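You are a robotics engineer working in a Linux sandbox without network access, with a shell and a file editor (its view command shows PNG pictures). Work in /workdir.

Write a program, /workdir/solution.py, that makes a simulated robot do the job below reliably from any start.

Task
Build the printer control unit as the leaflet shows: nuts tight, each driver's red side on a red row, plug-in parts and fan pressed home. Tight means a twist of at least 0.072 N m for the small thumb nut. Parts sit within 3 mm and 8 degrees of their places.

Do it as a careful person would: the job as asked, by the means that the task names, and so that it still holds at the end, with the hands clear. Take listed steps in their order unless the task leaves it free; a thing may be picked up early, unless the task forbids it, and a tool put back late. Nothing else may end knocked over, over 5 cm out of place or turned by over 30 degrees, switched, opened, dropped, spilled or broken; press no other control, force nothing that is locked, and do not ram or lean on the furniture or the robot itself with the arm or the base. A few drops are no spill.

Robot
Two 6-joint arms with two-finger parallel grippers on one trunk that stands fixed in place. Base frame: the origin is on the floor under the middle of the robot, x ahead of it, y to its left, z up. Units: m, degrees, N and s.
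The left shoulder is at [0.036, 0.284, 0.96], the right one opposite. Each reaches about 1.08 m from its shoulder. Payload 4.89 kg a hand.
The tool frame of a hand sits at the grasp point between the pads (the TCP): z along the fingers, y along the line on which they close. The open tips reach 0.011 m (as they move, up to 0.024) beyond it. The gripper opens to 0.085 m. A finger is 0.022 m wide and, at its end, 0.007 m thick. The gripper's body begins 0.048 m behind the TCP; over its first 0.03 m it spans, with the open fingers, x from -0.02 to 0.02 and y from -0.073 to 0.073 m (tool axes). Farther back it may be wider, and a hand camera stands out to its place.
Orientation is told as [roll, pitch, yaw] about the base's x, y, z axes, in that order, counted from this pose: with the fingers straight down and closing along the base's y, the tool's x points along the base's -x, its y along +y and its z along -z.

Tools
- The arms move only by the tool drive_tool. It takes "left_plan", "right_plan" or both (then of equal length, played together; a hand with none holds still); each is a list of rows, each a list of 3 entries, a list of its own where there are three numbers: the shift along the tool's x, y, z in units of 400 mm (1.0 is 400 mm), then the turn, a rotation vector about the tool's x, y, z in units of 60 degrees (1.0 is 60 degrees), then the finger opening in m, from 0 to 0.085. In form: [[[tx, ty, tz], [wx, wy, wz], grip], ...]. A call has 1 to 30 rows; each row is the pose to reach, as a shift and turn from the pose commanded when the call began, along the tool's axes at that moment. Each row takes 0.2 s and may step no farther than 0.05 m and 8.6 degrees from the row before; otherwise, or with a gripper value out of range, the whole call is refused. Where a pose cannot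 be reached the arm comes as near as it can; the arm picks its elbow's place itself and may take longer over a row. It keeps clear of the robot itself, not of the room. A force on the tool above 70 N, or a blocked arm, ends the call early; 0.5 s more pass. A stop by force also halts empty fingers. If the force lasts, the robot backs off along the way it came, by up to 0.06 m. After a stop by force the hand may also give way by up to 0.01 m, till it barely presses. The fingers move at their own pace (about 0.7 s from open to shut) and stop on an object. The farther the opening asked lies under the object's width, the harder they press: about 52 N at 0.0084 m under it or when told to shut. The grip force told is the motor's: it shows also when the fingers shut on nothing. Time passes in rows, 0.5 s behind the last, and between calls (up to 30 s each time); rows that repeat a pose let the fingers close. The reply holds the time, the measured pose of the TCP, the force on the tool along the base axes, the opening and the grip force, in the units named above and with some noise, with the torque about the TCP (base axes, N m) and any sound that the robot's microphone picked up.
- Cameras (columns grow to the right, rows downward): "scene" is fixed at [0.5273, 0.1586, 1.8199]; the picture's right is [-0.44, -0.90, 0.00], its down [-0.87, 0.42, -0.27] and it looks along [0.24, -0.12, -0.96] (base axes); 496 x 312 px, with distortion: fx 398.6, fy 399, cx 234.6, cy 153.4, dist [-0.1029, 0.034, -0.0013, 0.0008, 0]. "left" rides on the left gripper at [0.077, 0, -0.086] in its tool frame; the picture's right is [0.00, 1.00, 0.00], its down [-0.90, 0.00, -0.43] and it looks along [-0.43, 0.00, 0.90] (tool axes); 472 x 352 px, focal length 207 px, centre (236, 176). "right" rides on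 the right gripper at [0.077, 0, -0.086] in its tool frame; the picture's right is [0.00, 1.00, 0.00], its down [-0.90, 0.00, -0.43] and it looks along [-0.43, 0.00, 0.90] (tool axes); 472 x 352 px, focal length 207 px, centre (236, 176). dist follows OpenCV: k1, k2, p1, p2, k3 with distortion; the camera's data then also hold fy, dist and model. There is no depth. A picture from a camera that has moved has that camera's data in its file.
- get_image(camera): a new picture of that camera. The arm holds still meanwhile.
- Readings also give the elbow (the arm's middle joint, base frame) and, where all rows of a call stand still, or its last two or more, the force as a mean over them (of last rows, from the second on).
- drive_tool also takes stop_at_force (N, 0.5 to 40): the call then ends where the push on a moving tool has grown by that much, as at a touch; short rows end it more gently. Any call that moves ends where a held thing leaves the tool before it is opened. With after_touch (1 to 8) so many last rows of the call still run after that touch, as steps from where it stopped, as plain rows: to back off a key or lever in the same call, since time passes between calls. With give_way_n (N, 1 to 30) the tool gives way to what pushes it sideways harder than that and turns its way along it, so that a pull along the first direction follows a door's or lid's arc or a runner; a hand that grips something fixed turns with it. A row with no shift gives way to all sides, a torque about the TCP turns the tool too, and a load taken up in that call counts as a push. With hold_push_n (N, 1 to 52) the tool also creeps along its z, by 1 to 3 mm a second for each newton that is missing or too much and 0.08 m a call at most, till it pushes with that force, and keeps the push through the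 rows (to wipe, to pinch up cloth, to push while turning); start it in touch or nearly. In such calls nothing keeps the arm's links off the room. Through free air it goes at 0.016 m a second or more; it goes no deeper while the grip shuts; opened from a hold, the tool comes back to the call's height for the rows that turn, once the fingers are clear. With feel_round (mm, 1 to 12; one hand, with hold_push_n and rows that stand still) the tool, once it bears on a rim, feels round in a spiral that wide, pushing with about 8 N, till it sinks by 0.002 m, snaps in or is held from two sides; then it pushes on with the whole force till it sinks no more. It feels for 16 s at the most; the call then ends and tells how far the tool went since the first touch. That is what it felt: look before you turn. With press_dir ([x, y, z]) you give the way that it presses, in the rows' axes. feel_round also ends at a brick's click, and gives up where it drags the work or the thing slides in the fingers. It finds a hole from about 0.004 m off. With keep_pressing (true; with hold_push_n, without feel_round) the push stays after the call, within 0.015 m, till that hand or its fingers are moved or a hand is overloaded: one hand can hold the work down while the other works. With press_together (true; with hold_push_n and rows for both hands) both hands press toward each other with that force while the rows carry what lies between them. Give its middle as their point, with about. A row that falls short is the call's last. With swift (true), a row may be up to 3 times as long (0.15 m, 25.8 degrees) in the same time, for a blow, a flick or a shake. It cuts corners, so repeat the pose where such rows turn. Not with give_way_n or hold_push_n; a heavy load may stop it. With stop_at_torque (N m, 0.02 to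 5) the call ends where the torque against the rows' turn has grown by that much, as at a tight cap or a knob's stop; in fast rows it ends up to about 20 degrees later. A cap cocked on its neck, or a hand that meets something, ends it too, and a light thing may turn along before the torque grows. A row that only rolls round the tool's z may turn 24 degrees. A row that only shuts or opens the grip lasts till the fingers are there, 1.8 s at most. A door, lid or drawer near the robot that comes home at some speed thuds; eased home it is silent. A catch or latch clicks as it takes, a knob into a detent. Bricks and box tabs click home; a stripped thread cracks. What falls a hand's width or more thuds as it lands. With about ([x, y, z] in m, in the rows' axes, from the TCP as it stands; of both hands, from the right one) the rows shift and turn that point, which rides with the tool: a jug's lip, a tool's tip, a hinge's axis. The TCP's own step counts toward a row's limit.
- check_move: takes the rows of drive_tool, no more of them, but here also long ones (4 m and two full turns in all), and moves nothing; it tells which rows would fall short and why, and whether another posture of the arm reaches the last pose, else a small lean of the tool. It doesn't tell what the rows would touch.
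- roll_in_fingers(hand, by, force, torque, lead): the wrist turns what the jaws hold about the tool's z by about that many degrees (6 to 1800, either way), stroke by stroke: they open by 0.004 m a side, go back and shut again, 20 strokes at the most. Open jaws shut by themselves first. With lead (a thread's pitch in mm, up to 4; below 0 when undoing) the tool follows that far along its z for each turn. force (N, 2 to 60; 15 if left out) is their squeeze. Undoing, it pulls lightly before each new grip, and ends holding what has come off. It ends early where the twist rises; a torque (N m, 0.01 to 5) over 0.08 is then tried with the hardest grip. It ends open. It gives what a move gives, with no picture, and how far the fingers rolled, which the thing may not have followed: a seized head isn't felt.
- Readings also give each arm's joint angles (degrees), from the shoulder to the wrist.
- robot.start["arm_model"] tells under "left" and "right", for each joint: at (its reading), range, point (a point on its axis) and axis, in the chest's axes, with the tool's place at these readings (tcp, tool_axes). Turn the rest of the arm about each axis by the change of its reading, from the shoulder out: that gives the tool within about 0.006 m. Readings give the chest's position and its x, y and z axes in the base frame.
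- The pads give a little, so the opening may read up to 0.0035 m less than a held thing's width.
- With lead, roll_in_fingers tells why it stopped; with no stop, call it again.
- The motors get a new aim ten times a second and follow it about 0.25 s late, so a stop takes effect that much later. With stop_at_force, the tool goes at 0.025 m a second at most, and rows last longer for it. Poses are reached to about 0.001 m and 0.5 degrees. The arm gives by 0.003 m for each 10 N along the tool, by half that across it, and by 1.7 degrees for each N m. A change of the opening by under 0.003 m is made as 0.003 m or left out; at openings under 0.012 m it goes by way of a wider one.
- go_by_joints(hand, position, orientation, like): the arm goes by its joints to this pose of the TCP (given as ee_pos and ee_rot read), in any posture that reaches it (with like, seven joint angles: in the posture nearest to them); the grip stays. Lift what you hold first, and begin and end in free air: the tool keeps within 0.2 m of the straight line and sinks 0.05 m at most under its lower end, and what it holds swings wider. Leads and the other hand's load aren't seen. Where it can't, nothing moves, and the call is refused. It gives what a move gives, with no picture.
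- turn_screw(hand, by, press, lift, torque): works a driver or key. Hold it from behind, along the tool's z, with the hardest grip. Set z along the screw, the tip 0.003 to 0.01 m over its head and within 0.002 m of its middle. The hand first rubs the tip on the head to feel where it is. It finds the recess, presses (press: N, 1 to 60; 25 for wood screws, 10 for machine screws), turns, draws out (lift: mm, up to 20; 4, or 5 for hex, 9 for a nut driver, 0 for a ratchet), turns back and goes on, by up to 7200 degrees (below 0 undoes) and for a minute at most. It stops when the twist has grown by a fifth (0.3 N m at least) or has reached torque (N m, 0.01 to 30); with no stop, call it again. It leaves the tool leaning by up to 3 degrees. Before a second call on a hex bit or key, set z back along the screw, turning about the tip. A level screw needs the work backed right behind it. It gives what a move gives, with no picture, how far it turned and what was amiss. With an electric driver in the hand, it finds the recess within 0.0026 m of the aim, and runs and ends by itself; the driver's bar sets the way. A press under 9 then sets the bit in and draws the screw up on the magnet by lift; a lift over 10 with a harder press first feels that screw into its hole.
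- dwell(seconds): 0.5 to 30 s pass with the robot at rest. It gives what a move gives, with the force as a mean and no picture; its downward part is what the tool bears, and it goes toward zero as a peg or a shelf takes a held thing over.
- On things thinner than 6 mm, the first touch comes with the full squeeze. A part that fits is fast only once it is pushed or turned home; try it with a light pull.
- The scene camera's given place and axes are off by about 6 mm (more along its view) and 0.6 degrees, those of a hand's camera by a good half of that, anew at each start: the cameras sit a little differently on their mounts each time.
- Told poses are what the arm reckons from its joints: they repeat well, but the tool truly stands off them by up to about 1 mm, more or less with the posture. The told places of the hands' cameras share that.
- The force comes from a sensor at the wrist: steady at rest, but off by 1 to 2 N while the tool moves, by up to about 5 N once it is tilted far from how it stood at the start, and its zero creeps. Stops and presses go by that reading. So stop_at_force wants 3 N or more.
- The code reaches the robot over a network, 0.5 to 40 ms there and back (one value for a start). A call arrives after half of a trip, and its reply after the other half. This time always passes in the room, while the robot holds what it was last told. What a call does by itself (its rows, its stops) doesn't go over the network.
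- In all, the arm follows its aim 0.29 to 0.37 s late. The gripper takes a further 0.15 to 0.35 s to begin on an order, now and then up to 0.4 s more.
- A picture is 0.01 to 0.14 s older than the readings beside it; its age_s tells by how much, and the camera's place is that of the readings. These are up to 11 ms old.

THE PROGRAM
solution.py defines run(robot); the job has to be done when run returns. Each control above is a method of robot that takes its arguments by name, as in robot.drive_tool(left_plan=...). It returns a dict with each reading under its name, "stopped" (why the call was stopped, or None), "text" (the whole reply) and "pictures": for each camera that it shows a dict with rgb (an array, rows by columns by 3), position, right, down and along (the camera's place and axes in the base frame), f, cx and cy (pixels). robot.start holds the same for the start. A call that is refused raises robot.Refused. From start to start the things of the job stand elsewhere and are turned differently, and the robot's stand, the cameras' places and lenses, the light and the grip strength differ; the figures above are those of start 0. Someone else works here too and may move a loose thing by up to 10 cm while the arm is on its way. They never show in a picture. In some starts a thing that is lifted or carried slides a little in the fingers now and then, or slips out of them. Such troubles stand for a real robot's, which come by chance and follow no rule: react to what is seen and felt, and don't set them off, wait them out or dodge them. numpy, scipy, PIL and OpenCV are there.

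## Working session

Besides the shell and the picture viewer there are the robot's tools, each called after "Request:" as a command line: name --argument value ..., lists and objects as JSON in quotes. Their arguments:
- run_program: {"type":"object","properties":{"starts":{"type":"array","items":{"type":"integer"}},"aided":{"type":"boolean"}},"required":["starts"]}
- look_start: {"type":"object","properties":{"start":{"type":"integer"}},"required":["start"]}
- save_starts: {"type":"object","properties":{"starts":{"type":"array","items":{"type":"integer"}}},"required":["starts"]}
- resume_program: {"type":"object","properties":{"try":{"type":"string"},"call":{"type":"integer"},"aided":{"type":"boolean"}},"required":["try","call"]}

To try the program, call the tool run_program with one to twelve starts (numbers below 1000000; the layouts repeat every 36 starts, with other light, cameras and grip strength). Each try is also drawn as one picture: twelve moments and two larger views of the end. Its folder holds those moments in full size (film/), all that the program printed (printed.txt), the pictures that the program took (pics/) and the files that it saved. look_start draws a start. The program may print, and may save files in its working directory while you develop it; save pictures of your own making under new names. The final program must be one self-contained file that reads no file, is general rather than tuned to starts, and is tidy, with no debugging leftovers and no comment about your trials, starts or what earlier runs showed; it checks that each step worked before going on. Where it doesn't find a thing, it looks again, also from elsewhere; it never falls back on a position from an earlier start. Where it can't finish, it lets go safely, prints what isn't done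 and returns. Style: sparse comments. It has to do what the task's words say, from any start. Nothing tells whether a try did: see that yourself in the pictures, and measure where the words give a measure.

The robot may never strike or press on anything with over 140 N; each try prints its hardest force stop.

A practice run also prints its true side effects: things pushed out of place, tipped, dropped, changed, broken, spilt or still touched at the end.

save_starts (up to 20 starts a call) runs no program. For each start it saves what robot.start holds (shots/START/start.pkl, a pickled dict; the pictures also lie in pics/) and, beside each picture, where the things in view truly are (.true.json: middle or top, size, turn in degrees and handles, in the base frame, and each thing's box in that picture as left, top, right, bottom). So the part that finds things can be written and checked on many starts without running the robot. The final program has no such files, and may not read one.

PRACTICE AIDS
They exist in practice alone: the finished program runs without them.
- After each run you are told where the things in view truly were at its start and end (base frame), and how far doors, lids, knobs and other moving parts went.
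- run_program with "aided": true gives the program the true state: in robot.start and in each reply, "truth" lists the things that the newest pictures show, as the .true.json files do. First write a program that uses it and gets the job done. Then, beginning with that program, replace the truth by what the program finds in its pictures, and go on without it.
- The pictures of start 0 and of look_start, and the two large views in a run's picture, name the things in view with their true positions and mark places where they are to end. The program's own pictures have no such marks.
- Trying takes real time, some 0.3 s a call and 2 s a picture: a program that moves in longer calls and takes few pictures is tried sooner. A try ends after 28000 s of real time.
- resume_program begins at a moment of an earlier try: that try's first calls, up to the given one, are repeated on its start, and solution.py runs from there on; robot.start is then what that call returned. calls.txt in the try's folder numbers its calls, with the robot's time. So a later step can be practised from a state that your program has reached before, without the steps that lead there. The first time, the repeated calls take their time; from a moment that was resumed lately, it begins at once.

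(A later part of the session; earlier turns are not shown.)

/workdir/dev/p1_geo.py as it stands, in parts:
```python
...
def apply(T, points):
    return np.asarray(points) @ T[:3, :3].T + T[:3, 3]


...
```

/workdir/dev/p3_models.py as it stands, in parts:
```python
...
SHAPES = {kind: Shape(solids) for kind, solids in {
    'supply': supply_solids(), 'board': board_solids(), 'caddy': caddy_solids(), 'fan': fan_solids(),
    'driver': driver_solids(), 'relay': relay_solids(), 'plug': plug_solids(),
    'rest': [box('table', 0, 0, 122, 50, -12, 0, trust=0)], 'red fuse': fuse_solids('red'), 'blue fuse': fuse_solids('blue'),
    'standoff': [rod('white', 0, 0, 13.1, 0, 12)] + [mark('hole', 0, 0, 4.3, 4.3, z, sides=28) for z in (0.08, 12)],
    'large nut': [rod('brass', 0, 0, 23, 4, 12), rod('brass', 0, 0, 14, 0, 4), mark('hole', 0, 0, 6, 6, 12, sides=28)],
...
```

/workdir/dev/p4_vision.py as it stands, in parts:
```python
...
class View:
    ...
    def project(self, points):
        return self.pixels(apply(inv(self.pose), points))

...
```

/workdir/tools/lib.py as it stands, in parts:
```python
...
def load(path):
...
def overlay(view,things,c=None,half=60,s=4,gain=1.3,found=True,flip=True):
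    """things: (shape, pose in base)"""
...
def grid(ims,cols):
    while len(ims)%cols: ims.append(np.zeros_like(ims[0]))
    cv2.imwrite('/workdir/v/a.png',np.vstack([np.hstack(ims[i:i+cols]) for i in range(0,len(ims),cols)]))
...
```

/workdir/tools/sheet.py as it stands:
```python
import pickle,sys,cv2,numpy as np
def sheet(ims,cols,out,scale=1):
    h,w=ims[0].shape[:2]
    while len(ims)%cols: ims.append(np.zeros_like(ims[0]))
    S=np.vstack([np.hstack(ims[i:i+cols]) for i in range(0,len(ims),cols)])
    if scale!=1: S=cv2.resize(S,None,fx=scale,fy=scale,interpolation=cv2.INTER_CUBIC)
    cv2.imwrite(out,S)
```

Request:
run_program --starts '[0]' --aided true

```text
start 0: the program ran to its end; ended at 289 s after 199 calls; force stops 0; side effects: cu standoff0 is still touched; picture: runs/010_start0/film.png
truly, at the start (base frame, m): power supply middle [0.857, 0.002, 0.758], turned -92.0 degrees; printer mainboard middle [0.909, -0.286, 0.747], turned -98.0 degrees; nylon standoff middle [0.657, 0.149, 0.736], turned 104.0 degrees; nylon standoff middle [0.763, -0.062, 0.736], turned 57.0 degrees; nylon standoff middle [0.704, 0.369, 0.736], turned -164.0 degrees; small thumb nut middle [0.829, -0.179, 0.736], turned -139.0 degrees; small thumb nut middle [0.692, -0.389, 0.736], turned -155.0 degrees; small thumb nut middle [0.681, -0.074, 0.736], turned 68.0 degrees; small thumb nut middle [0.738, -0.351, 0.736], turned 165.0 degrees; stepper driver middle [0.769, 0.164, 0.737], turned 17.0 degrees; stepper driver middle [0.946, 0.193, 0.737], turned 2.0 degrees; stepper driver middle [0.89, -0.147, 0.737], turned 105.0 degrees; stepper driver middle [0.774, 0.337, 0.737], turned -6.0 degrees; red fuse middle [0.859, 0.165, 0.737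], turned 103.0 degrees; blue fuse middle [0.781, 0.23, 0.732], turned 89.0 degrees; yellow relay middle [0.77, 0.275, 0.737], turned -99.0 degrees
truly, at the end (base frame, m): power supply middle [0.798, 0.001, 0.758], turned -92.0 degrees; printer mainboard middle [0.909, -0.286, 0.747], turned -98.0 degrees; nylon standoff middle [0.816, -0.079, 0.802], turned 56.0 degrees; nylon standoff middle [0.777, -0.077, 0.772], turned 85.0 degrees; small thumb nut middle [0.829, -0.179, 0.736], turned -139.0 degrees; small thumb nut middle [0.692, -0.389, 0.736], turned -155.0 degrees; small thumb nut middle [0.681, -0.074, 0.736], turned 68.0 degrees; small thumb nut middle [0.738, -0.351, 0.736], turned 165.0 degrees; stepper driver middle [0.946, 0.193, 0.737], turned 2.0 degrees; stepper driver middle [0.89, -0.147, 0.737], turned 105.0 degrees; stepper driver middle [0.774, 0.337, 0.737], turned -6.0 degrees; red fuse middle [0.859, 0.165, 0.737], turned 103.0 degrees; blue fuse middle [0.781, 0.23, 0.732], turned 89.0 degrees; yellow relay middle [0.77, 0.275, 0.737], turned -99.0 degrees; green terminal plug middle [0.778, -0.152, 0.736], turned -87.0 degrees; green terminal plug middle [0.812, 0.459, 0.736], turned 156.0 degrees
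 standoff (0, 1.2) rise 18.6 dF [-0.2 -0.4  0.7] w 12.8 lateral [-0.21 -0.55]
  probe standoff (0, -1.2) rise 18.8 dF [0.6 0.5 0.7] w 12.8 lateral [0.2  0.78]
  probe standoff (0, 0) rise 18.7 dF [ 0.   0.  -0.5] w 12.8 lateral [-0.47 -0.21]
descent standoff set lowest False touched False early -0.2 [ 0.2 -0.1  1. ]
grip width 12.8 of 13.1
('locate', 'supply', np.float64(0.8121352480004755), np.float64(150.9176731063048), (np.float64(0.18878350375150135), np.float64(0.07872618094502741)))
hold standoff 21 q [np.float64(0.23), np.float64(0.1)] moved [-0.19 -0.01 -0.06] [-0.  -0.1  0. ]
('locate', 'supply', np.float64(0.8217799342174975), np.float64(147.94574687531883), (np.float64(0.13431319630532113), np.float64(0.06313199436971262)))
hold standoff 22 q [np.float64(0.23), np.float64(0.08)] moved [ 0.06  0.01 -0.01] [ 0.  0. -0.]
  probe standoff (0, 0) rise 0.8 dF [-0.9  0.1  4.3] w 12.8 lateral [-0.03  0.28]
descent standoff set lowest False touched False early -0.5 [ 0.  -0.1  0.9]
grip width 13.2 of 13.1
('locate', 'supply', np.float64(0.7602970076730883), np.float64(153.90816755175018), (np.float64(0.5258777901445525), np.float64(0.0764095918371221)))
hold standoff 24 q [np.float64(0.38), np.float64(0.3)] moved [ 0.09 -0.04  0.05] [-0.  -0.1 -0. ]
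('locate', 'supply', np.float64(0.8072217807427147), np.float64(157.2595783200517), (np.float64(0.19903384933471893), np.float64(0.036301964520370184)))
hold standoff 25 q [np.float64(0.47), np.float64(0.39)] moved [ 0.02 -0.04  0.01] [-0.  -0.1 -0. ]
  probe standoff (0, 0) rise 18.5 dF [-0.7 -0.2 -0.4] w 12.8 lateral [-0.02  0.27]
descent standoff set lowest False touched False early -0.2 [-0.1  0.3  0.3]
grip width 12.8 of 13.1
('locate', 'supply', np.float64(0.7461667636639456), np.float64(144.94963198866378), (np.float64(0.41112731418779747), np.float64(0.08408594539906585)))
hold standoff 27 q [np.float64(0.13), np.float64(0.17)] moved [-0.98  0.   -0.34] [ 0.   0.2 -0. ]
Traceback (most recent call last):
  File "solution.py", line 1775, in run
    arm=w.fetch(slot); home=w.aim(arm,slot)
                            ~~~~~^^^^^^^^^^
  File "solution.py", line 1718, in aim
    self.sight(arm, slot)
    ~~~~~~~~~~^^^^^^^^^^^
  File "solution.py", line 1705, in sight
    self.measure_hold(arm, view)
    ~~~~~~~~~~~~~~~~~^^^^^^^^^^^
  File "solution.py", line 1405, in measure_hold
    raise Setback('it does not sit in the fingers as it should')
<run_path>.Setback: it does not sit in the fingers as it should
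```

```bash
cd /workdir && cut -c1-220 $(ls -d runs/* | tail -1)/printed.txt | head -90
```

```text
site [0.7964 0.0021 0.7302] ['fan', 'standoff']
descent standoff set lowest False touched False early 0.1 [0.4 0.3 0.9]
grip width 12.8 of 13.1
descent fan pass lowest False touched False early -0.6 [0.  0.  0.6]
grip width 6.0 of 5.5
descent supply set lowest False touched False early -0.7 [-0.1 -0.3  0.3]
grip width 12.0 of 12.0
dragged [5.6 0.5 0. ] 12.0
descent standoff set lowest False touched False early -0.4 [-0.4 -0.4  0.5]
grip width 12.8 of 13.1
('locate', 'supply', np.float64(0.7847413843191187), np.float64(139.08496005895742), (np.float64(1.054990824785794), np.float64(0.18191427181918807)))
hold standoff 17 q [np.float64(0.23), np.float64(0.11)] moved [-0.04  0.01 -0.05] [ 0. -0.  0.]
('locate', 'supply', np.float64(0.7869678741972508), np.float64(140.72171733625473), (np.float64(0.23057828318378334), np.float64(0.03282562421795725)))
hold standoff 18 q [np.float64(0.26), np.float64(0.07)] moved [-0.03  0.01 -0.05] [ 0.  -0.1  0. ]
('locate', 'supply', np.float64(0.7964844917348837), np.float64(140.80448248433945), (np.float64(0.22294182048928765), np.float64(0.033581903863283975)))
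hold standoff 19 q [np.float64(0.31), np.float64(0.1)] moved [ 0.09  0.01 -0.04] [0.  0.1 0. ]
  probe standoff (0.6, 0) rise 0.7 dF [-0.2  0.7  2.2] w 12.8 lateral [-0.53  0.34]
  probe standoff (-0.6, 0) rise 18.7 dF [-0.4  0.4  0.8] w 12.8 lateral [-0.14  0.28]
  probe standoff (0, 0.6) rise 0.6 dF [-1.7  0.6  4.4] w 12.8 lateral [-0.06 -0.01]
  probe standoff (0, -0.6) rise 0.5 dF [-1.1  1.   3.4] w 12.8 lateral [-0.08  0.78]
  probe standoff (1.2, 0) rise 0.6 dF [0.8 0.4 3.4] w 12.8 lateral [-0.52  0.26]
  probe standoff (-1.2, 0) rise 19.1 dF [0.3 0.2 0.6] w 12.8 lateral [0.31 0.12]
  probe standoff (0, 1.2) rise 18.6 dF [-0.2 -0.4  0.7] w 12.8 lateral [-0.21 -0.55]
  probe standoff (0, -1.2) rise 18.8 dF [0.6 0.5 0.7] w 12.8 lateral [0.2  0.78]
  probe standoff (0, 0) rise 18.7 dF [ 0.   0.  -0.5] w 12.8 lateral [-0.47 -0.21]
descent standoff set lowest False touched False early -0.2 [ 0.2 -0.1  1. ]
grip width 12.8 of 13.1
('locate', 'supply', np.float64(0.8121352480004755), np.float64(150.9176731063048), (np.float64(0.18878350375150135), np.float64(0.07872618094502741)))
hold standoff 21 q [np.float64(0.23), np.float64(0.1)] moved [-0.19 -0.01 -0.06] [-0.  -0.1  0. ]
('locate', 'supply', np.float64(0.8217799342174975), np.float64(147.94574687531883), (np.float64(0.13431319630532113), np.float64(0.06313199436971262)))
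hold standoff 22 q [np.float64(0.23), np.float64(0.08)] moved [ 0.06  0.01 -0.01] [ 0.  0. -0.]
  probe standoff (0, 0) rise 0.8 dF [-0.9  0.1  4.3] w 12.8 lateral [-0.03  0.28]
descent standoff set lowest False touched False early -0.5 [ 0.  -0.1  0.9]
grip width 13.2 of 13.1
('locate', 'supply', np.float64(0.7602970076730883), np.float64(153.90816755175018), (np.float64(0.5258777901445525), np.float64(0.0764095918371221)))
hold standoff 24 q [np.float64(0.38), np.float64(0.3)] moved [ 0.09 -0.04  0.05] [-0.  -0.1 -0. ]
('locate', 'supply', np.float64(0.8072217807427147), np.float64(157.2595783200517), (np.float64(0.19903384933471893), np.float64(0.036301964520370184)))
hold standoff 25 q [np.float64(0.47), np.float64(0.39)] moved [ 0.02 -0.04  0.01] [-0.  -0.1 -0. ]
  probe standoff (0, 0) rise 18.5 dF [-0.7 -0.2 -0.4] w 12.8 lateral [-0.02  0.27]
descent standoff set lowest False touched False early -0.2 [-0.1  0.3  0.3]
grip width 12.8 of 13.1
('locate', 'supply', np.float64(0.7461667636639456), np.float64(144.94963198866378), (np.float64(0.41112731418779747), np.float64(0.08408594539906585)))
hold standoff 27 q [np.float64(0.13), np.float64(0.17)] moved [-0.98  0.   -0.34] [ 0.   0.2 -0. ]
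Traceback (most recent call last):
  File "solution.py", line 1775, in run
    arm=w.fetch(slot); home=w.aim(arm,slot)
                            ~~~~~^^^^^^^^^^
  File "solution.py", line 1718, in aim
    self.sight(arm, slot)
    ~~~~~~~~~~^^^^^^^^^^^
  File "solution.py", line 1705, in sight
    self.measure_hold(arm, view)
    ~~~~~~~~~~~~~~~~~^^^^^^^^^^^
  File "solution.py", line 1405, in measure_hold
    raise Setback('it does not sit in the fingers as it should')
<run_path>.Setback: it does not sit in the fingers as it should
```

```bash
cd /workdir && cat >> tools/lib.py <<'E'
def last(): return sorted(glob.glob('/workdir/runs/*'))[-1]
def inhand(v,half=45,s=4,hold=None,**k):
    return overlay(v,[(SHAPES[v.meta['held']],v.tool@(v.meta['hold'] if hold is None else hold))],half=half,s=s,**k)
E
cat > /tmp/t15.py <<'E'
exec(open('/workdir/tools/lib.py').read())
arms,views,truth=load(last()+'/log.pkl')
ims=[inhand(views[k]) for k in (17,19,25,27)]+[overlay(views[k],[],c=views[k].project(apply(views[k].tool@views[k].meta['hold'],[0,0,0.006])),half=45,s=4) for k in (17,19,25,27)]
grid(ims,4)
E
python3 /tmp/t15.py; sed -n 1,200p $(ls -d runs/* | tail -1)/calls.txt | awk 'NR>=70 && NR<=84' | cut -c1-150
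```

```text
70 129.4 s drive_tool
71 129.4 s get_image
72 130.7 s drive_tool
73 131.5 s drive_tool
74 132.4 s drive_tool
75 133.2 s drive_tool
76 133.2 s get_image
77 134.3 s drive_tool
78 135.2 s drive_tool
79 136.0 s drive_tool
80 136.8 s drive_tool
81 136.9 s get_image
82 138.0 s drive_tool
83 138.8 s drive_tool
84 139.7 s drive_tool
```

View /workdir/v/a.png

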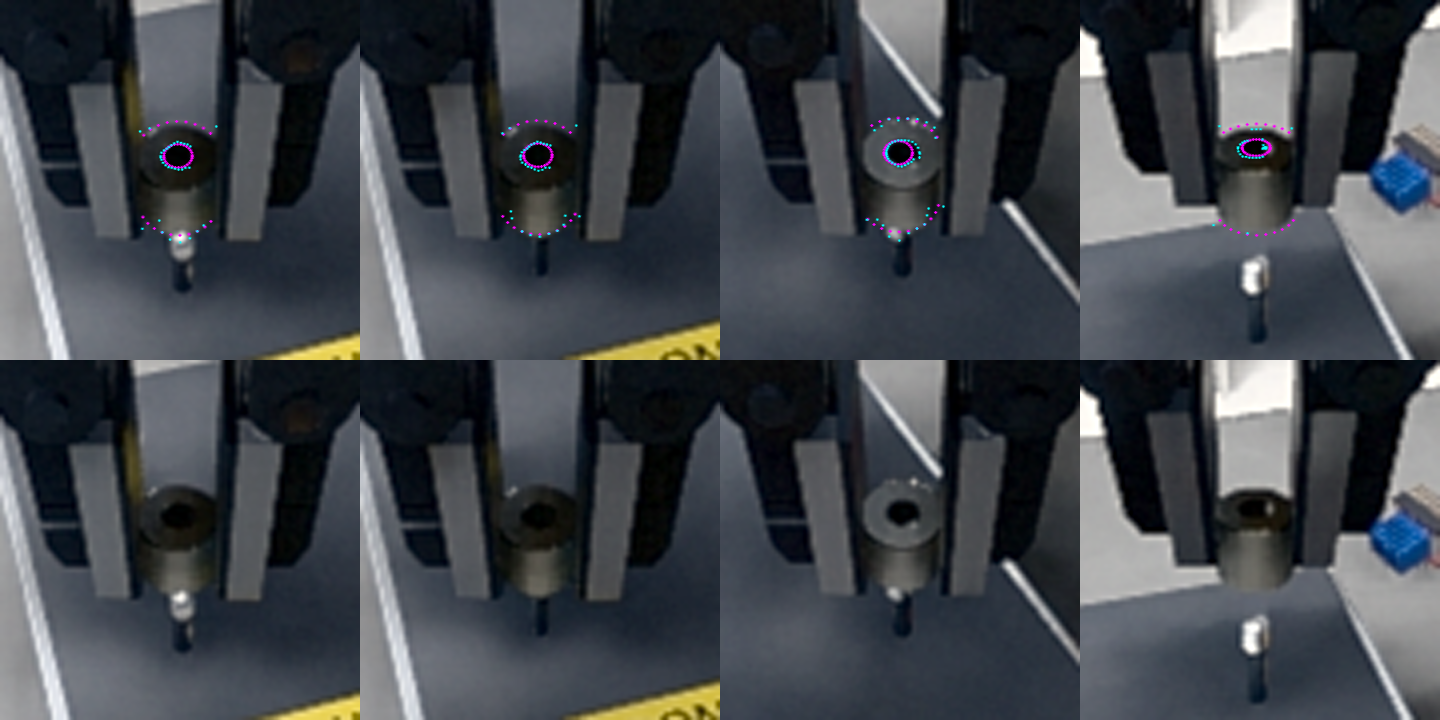

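```bash
cd /workdir; wc -l dev/*.py tools/*; cat tools/build.sh; cat dev/p1_geo.py dev/p2_shape.py
```

```text
    39 dev/base0.py
    86 dev/base1.py
    34 dev/debug.py
    13 dev/e1.py
    30 dev/e2.py
    37 dev/e3.py
    41 dev/e4.py
    61 dev/fitparts.py
    17 dev/g1.py
    17 dev/g2.py
    78 dev/p1_geo.py
   146 dev/p2_shape.py
   140 dev/p3_models.py
   263 dev/p4_vision.py
   130 dev/p5_arm.py
   330 dev/p6_scene.py
    79 dev/p7_grasps.py
   361 dev/p8_job.py
   201 dev/p9_build.py
     2 tools/build.sh
    57 tools/dims.py
    58 tools/lib.py
     7 tools/sheet.py
     7 tools/truth.py
    28 tools/zoom.py
  2262 total
#!/bin/bash
cd /workdir; cat dev/p[1-9]_*.py > solution.py; for f in "$@"; do cat dev/$f.py >> solution.py; done; python3 -m py_compile solution.py && wc -l solution.py
"""Builds the printer control unit: standoffs, mainboard, nuts, drivers, fuses, relay, plugs, fan."""
import functools
import itertools

import cv2
import numpy as np
from scipy.spatial.transform import Rotation

MM = 0.001
DEG = np.pi / 180
X, Y, Z = np.eye(3)
HANDS = ('left', 'right')
OTHER = {'left': 'right', 'right': 'left'}


# ---------------------------------------------------------------- geometry

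def unit(v):
    return v / np.maximum(np.linalg.norm(v, axis=-1, keepdims=True), 1e-12)


def rot(vector):
    return cv2.Rodrigues(np.array(vector, float))[0]


def rotvec(R):
    return Rotation.from_matrix(R[:3, :3]).as_rotvec()


def frame(p=(0, 0, 0), R=None):
    T = np.eye(4)
    T[:3, 3] = p
    if R is not None:
        T[:3, :3] = R[:3, :3]
    return T


def spin(axis, degrees):
    return frame(R=rot(axis * degrees * DEG))


def inv(T):
    return frame(-T[:3, :3].T @ T[:3, 3], T[:3, :3].T)


def apply(T, points):
    return np.asarray(points) @ T[:3, :3].T + T[:3, 3]


def shifted(T, by):
    return frame(by) @ T


def nudged(T, step):
    """T shifted by step[:3] and turned about its own origin by step[3:], in the outer axes."""
    return frame(T[:3, 3] + step[:3], rot(step[3:6]) @ T[:3, :3])


def axes(y, z):
    return np.stack([np.cross(y, z), y, z], 1)


def gap(A, B):
    """Distance in mm and angle in degrees between two poses."""
    return np.linalg.norm(A[:3, 3] - B[:3, 3]) / MM, np.linalg.norm(rotvec(inv(A) @ B)) / DEG


def heading(T):
    return np.arctan2(T[1, 0], T[0, 0]) / DEG


DOWN = np.diag([-1.0, 1.0, -1.0])


def downward(p, yaw=0.0, pitch=0.0):
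    return frame(p, rot(Z * yaw * DEG) @ rot(Y * pitch * DEG) @ DOWN)


# ---------------------------------------------------------------- shapes

SIGNS = ('red', 'blue', 'green', 'warm', 'orange', 'bright', 'dark', 'odd')
COLOURS = {  # typical look, the sign in a picture that speaks for it, how much that counts, and the level it must reach
    'table': ((125, 125, 125), 'odd', 0, 0), 'case': ((124, 124, 124), 'odd', 0, 0), 'deck': ((85, 85, 85), 'odd', 0, 0),
    'red': ((200, 50, 55), 'red', 1, 0.4), 'blue': ((40, 95, 200), 'blue', 1, 0.4),
    'green': ((60, 190, 100), 'green', 1, 0.5), 'yellow': ((215, 185, 45), 'warm', 1, 0.5),
    'brass': ((170, 125, 35), 'warm', 1, 0.5), 'pins': ((170, 125, 35), 'warm', 0.6, 0.15),
    'gold': ((220, 205, 130), 'warm', 1, 0.5), 'orange': ((215, 110, 45), 'orange', 1, 0.5),
    'pcb': ((30, 90, 70), 'green', 0.2, 0.4), 'white': ((225, 225, 225), 'bright', 1, 0.45),
    'pale': ((200, 200, 200), 'odd', 0, 0), 'steel': ((125, 125, 125), 'odd', 0.4, 0.4),
    'black': ((40, 40, 40), 'dark', 0.5, 0.25), 'hole': ((15, 15, 15), 'dark', 0.6, 0.3)}
TINT = {name: i for i, name in enumerate(COLOURS)}
LOOK_OF, SAY_OF, BAR_OF = (np.array([colour[k] for colour in COLOURS.values()], np.float32) for k in (0, 2, 3))
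SIGN_OF = np.array([SIGNS.index(colour[1]) for colour in COLOURS.values()])


def box(colour, x, y, sx, sy, z0, z1, bevel=0.0, trust=1.0, sides=4):
    return TINT[colour], (x - sx / 2, y - sy / 2, z0), (x + sx / 2, y + sy / 2, z1), bevel, trust, sides


def rod(colour, x, y, d, z0, z1, trust=1.0):
    return box(colour, x, y, d, d, z0, z1, trust=trust, sides=28)


def sphere(count):
    z, turn = np.linspace(-1, 1, 2 * count + 1)[1::2], np.arange(count) * np.pi * (3 - 5 ** 0.5)
    return np.stack([np.sqrt(1 - z * z) * np.cos(turn), np.sqrt(1 - z * z) * np.sin(turn), z], 1)


DIRECTIONS = sphere(240)


class Shape:
    """Boxes and upright cylinders, given in mm. trust tells how well a solid's outline shows."""

    def __init__(self, solids):
        self.solids = list(solids)
        self.tint, lo, hi, bevel, self.trust, sides = (np.array(c) for c in zip(*self.solids))
        self.round, self.bevel = sides > 4, bevel * MM
        self.mid, self.half = (lo + hi) / 2 * MM, (hi - lo) / 2 * MM
        self.centre, self.extent = (hi.max(0) + lo.min(0)) / 2 * MM, (hi.max(0) - lo.min(0)) / 2 * MM
        edges = []
        for i, n in enumerate(sides):
            half, a = self.half[i] - self.bevel[i], np.arange(n) * 2 * np.pi / n
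            normal = np.stack([np.cos(a), np.sin(a), 0 * a], 1)
            after = np.roll(normal, -1, 0)
            ring = self.mid[i] + (normal + after) / (1 + np.cos(2 * np.pi / n)) * half
            before, up, ups = np.roll(ring, 1, 0), Z * half[2], np.tile(Z, (n, 1))
            for group in ((ring - up, ring + up, normal, after), (before + up, ring + up, normal, ups),
                          (before - up, ring - up, normal, -ups)):
                edges.append(np.hstack(group + (np.full((n, 1), i),)))
        edges = np.vstack(edges)
        self.corners, self.edges = edges[:, :3], edges[self.trust[edges[:, 12].astype(int)] > 0]
        self.radius = np.linalg.norm(self.corners - self.centre, axis=1).max() + bevel.max() * MM

    def cast(self, eye, rays):
        """Distance along each ray to the first solid, and that solid's number."""
        rays = np.where(np.abs(rays) < 1e-9, 1e-9, rays).astype(np.float32)
        near, far = np.float32(0), np.float32(np.inf)
        for k in range(3):
            centre = np.outer(1 / rays[:, k], (self.mid[:, k] - eye[k]).astype(np.float32))
            span = np.outer(1 / np.abs(rays[:, k]), self.half[:, k].astype(np.float32))
            near, far = np.maximum(near, centre - span), np.minimum(far, centre + span)
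        if self.round.any():
            r = self.round
            to, flat = self.mid[r, :2] - eye[:2], rays[:, :2].astype(float)
            size = (flat ** 2).sum(1, keepdims=True)
            centre = flat @ to.T / size
            span = centre ** 2 - ((to ** 2).sum(1) - self.half[r, 0] ** 2) / size
            span = np.sign(span) * np.sqrt(np.abs(span))
            near[:, r], far[:, r] = np.maximum(near[:, r], centre - span), np.minimum(far[:, r], centre + span)
        near[near > far] = np.inf
        return near.min(1), near.argmin(1)

    def distance(self, points):
        """Signed distance of each point from the shape."""
        q = np.abs(points[..., None, :] - self.mid) - self.half
        if self.round.any():
            r = self.round
            q[..., r, 0] = np.linalg.norm(q[..., r, :2] + self.half[r, :2], axis=-1) - self.half[r, 0]
            q[..., r, 1] = -1
        return (np.linalg.norm(np.maximum(q, 0), axis=-1) + np.minimum(q.max(-1), 0)).min(-1)

    def outline(self, eye, spacing):
        """Points on the solids' outlines as seen from eye: place, outward direction, solid, weight."""
        a, b, n1, n2 = (self.edges[:, k:k + 3] for k in (0, 3, 6, 9))
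        solid, sight = self.edges[:, 12].astype(int), eye - a
        pick = np.flatnonzero(((sight * n1).sum(1) > self.bevel[solid]) != ((sight * n2).sum(1) > self.bevel[solid]))
        length = np.linalg.norm(unit(a - eye) - unit(b - eye), axis=1)[pick] / spacing
        count = np.maximum(np.round(length), 1).astype(int)
        edge = np.repeat(pick, count)
        part = (np.arange(count.sum()) - np.repeat(count.cumsum() - count, count) + 0.5) / np.repeat(count, count)
        points = a[edge] + (b - a)[edge] * part[:, None]
        out = unit(np.cross((b - a)[edge], points - eye))
        out *= np.sign((out * (n1 + n2)[edge]).sum(1, keepdims=True))
        solid = solid[edge]
        weight = np.repeat(length / count, count) * self.trust[solid]
        return points + out * self.bevel[solid, None], out, solid, weight

    def patches(self, spacing):
        """The open surface in small patches: middles, normals, areas in mm2 and solids."""
        groups = []
        for i, (mid, half) in enumerate(zip(self.mid, self.half)):
            ticks = [(np.arange(n) + 0.5) * 2 / n - 1 for n in np.ceil(2 * half / spacing).astype(int)]
            for k, side in itertools.product((2,) if self.round[i] else range(3), (-1, 1)):
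                grid = np.array(list(itertools.product(*ticks[:k], [side], *ticks[k + 1:])))
                area = 4 * half.prod() / half[k] / len(grid)
                grid = grid[(np.linalg.norm(grid[:, :2], axis=1) < 1) | ~self.round[i]]
                groups.append((mid + grid * half, np.eye(3)[k] * side, area, i))
            if self.round[i]:
                count = 3 * len(ticks[0])
                grid = np.array([(np.cos(a), np.sin(a), z) for a in np.arange(count) * 2 * np.pi / count for z in ticks[2]])
                groups.append((mid + grid * half, grid * (1, 1, 0), 4 * np.pi * half[0] * half[2] / len(grid), i))
        table = np.vstack([np.hstack([p, np.broadcast_to(n, p.shape), np.tile((area / MM ** 2, i), (len(p), 1))])
                           for p, n, area, i in groups])
        table = table[(self.distance(table[:, :3] + table[:, 3:6] * 1e-5) > 0) & (table[:, 6] > 0.5)]
        return table[:, :3], table[:, 3:6], table[:, 6], table[:, 7].astype(int)

    def dots(self):
        """Points all over the surface, edges included."""
        groups, spacing = [], np.clip(self.radius / 10, 3 * MM, 6 * MM)
        for mid, half, is_round in zip(self.mid, self.half, self.round):
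            grid = np.array(list(itertools.product(*(np.linspace(-1, 1, int(2 * h / spacing) + 2) for h in half))))
            grid = grid[np.abs(grid).max(1) == 1]
            if is_round:
                grid[:, :2] /= np.maximum(np.linalg.norm(grid[:, :2], axis=1, keepdims=True), 1)
            if half.min() > 0.2 * MM:
                groups.append(mid + grid * half)
        return np.vstack(groups)

    def skin(self):
        """The patches of telling colours: middles, normals, colours, and what each counts from each direction."""
        points, normals, area, solid = self.patches(np.clip(self.radius / 9, 1.6 * MM, 4.5 * MM))
        say = SAY_OF[self.tint[solid]] * area
        points, normals, tint, say = (a[say > 0] for a in (points, normals, self.tint[solid], say))
        counts = []
        for direction in DIRECTIONS:
            eye = self.centre + direction * 0.8
            visible = self.cast(eye, unit(points - eye))[0] > np.linalg.norm(points - eye, axis=1) - 0.1 * MM
            counts.append(say * visible * np.maximum(normals @ direction, 0))
        return points.astype(np.float32), normals.astype(np.float32), tint, np.array(counts, np.float32)
```

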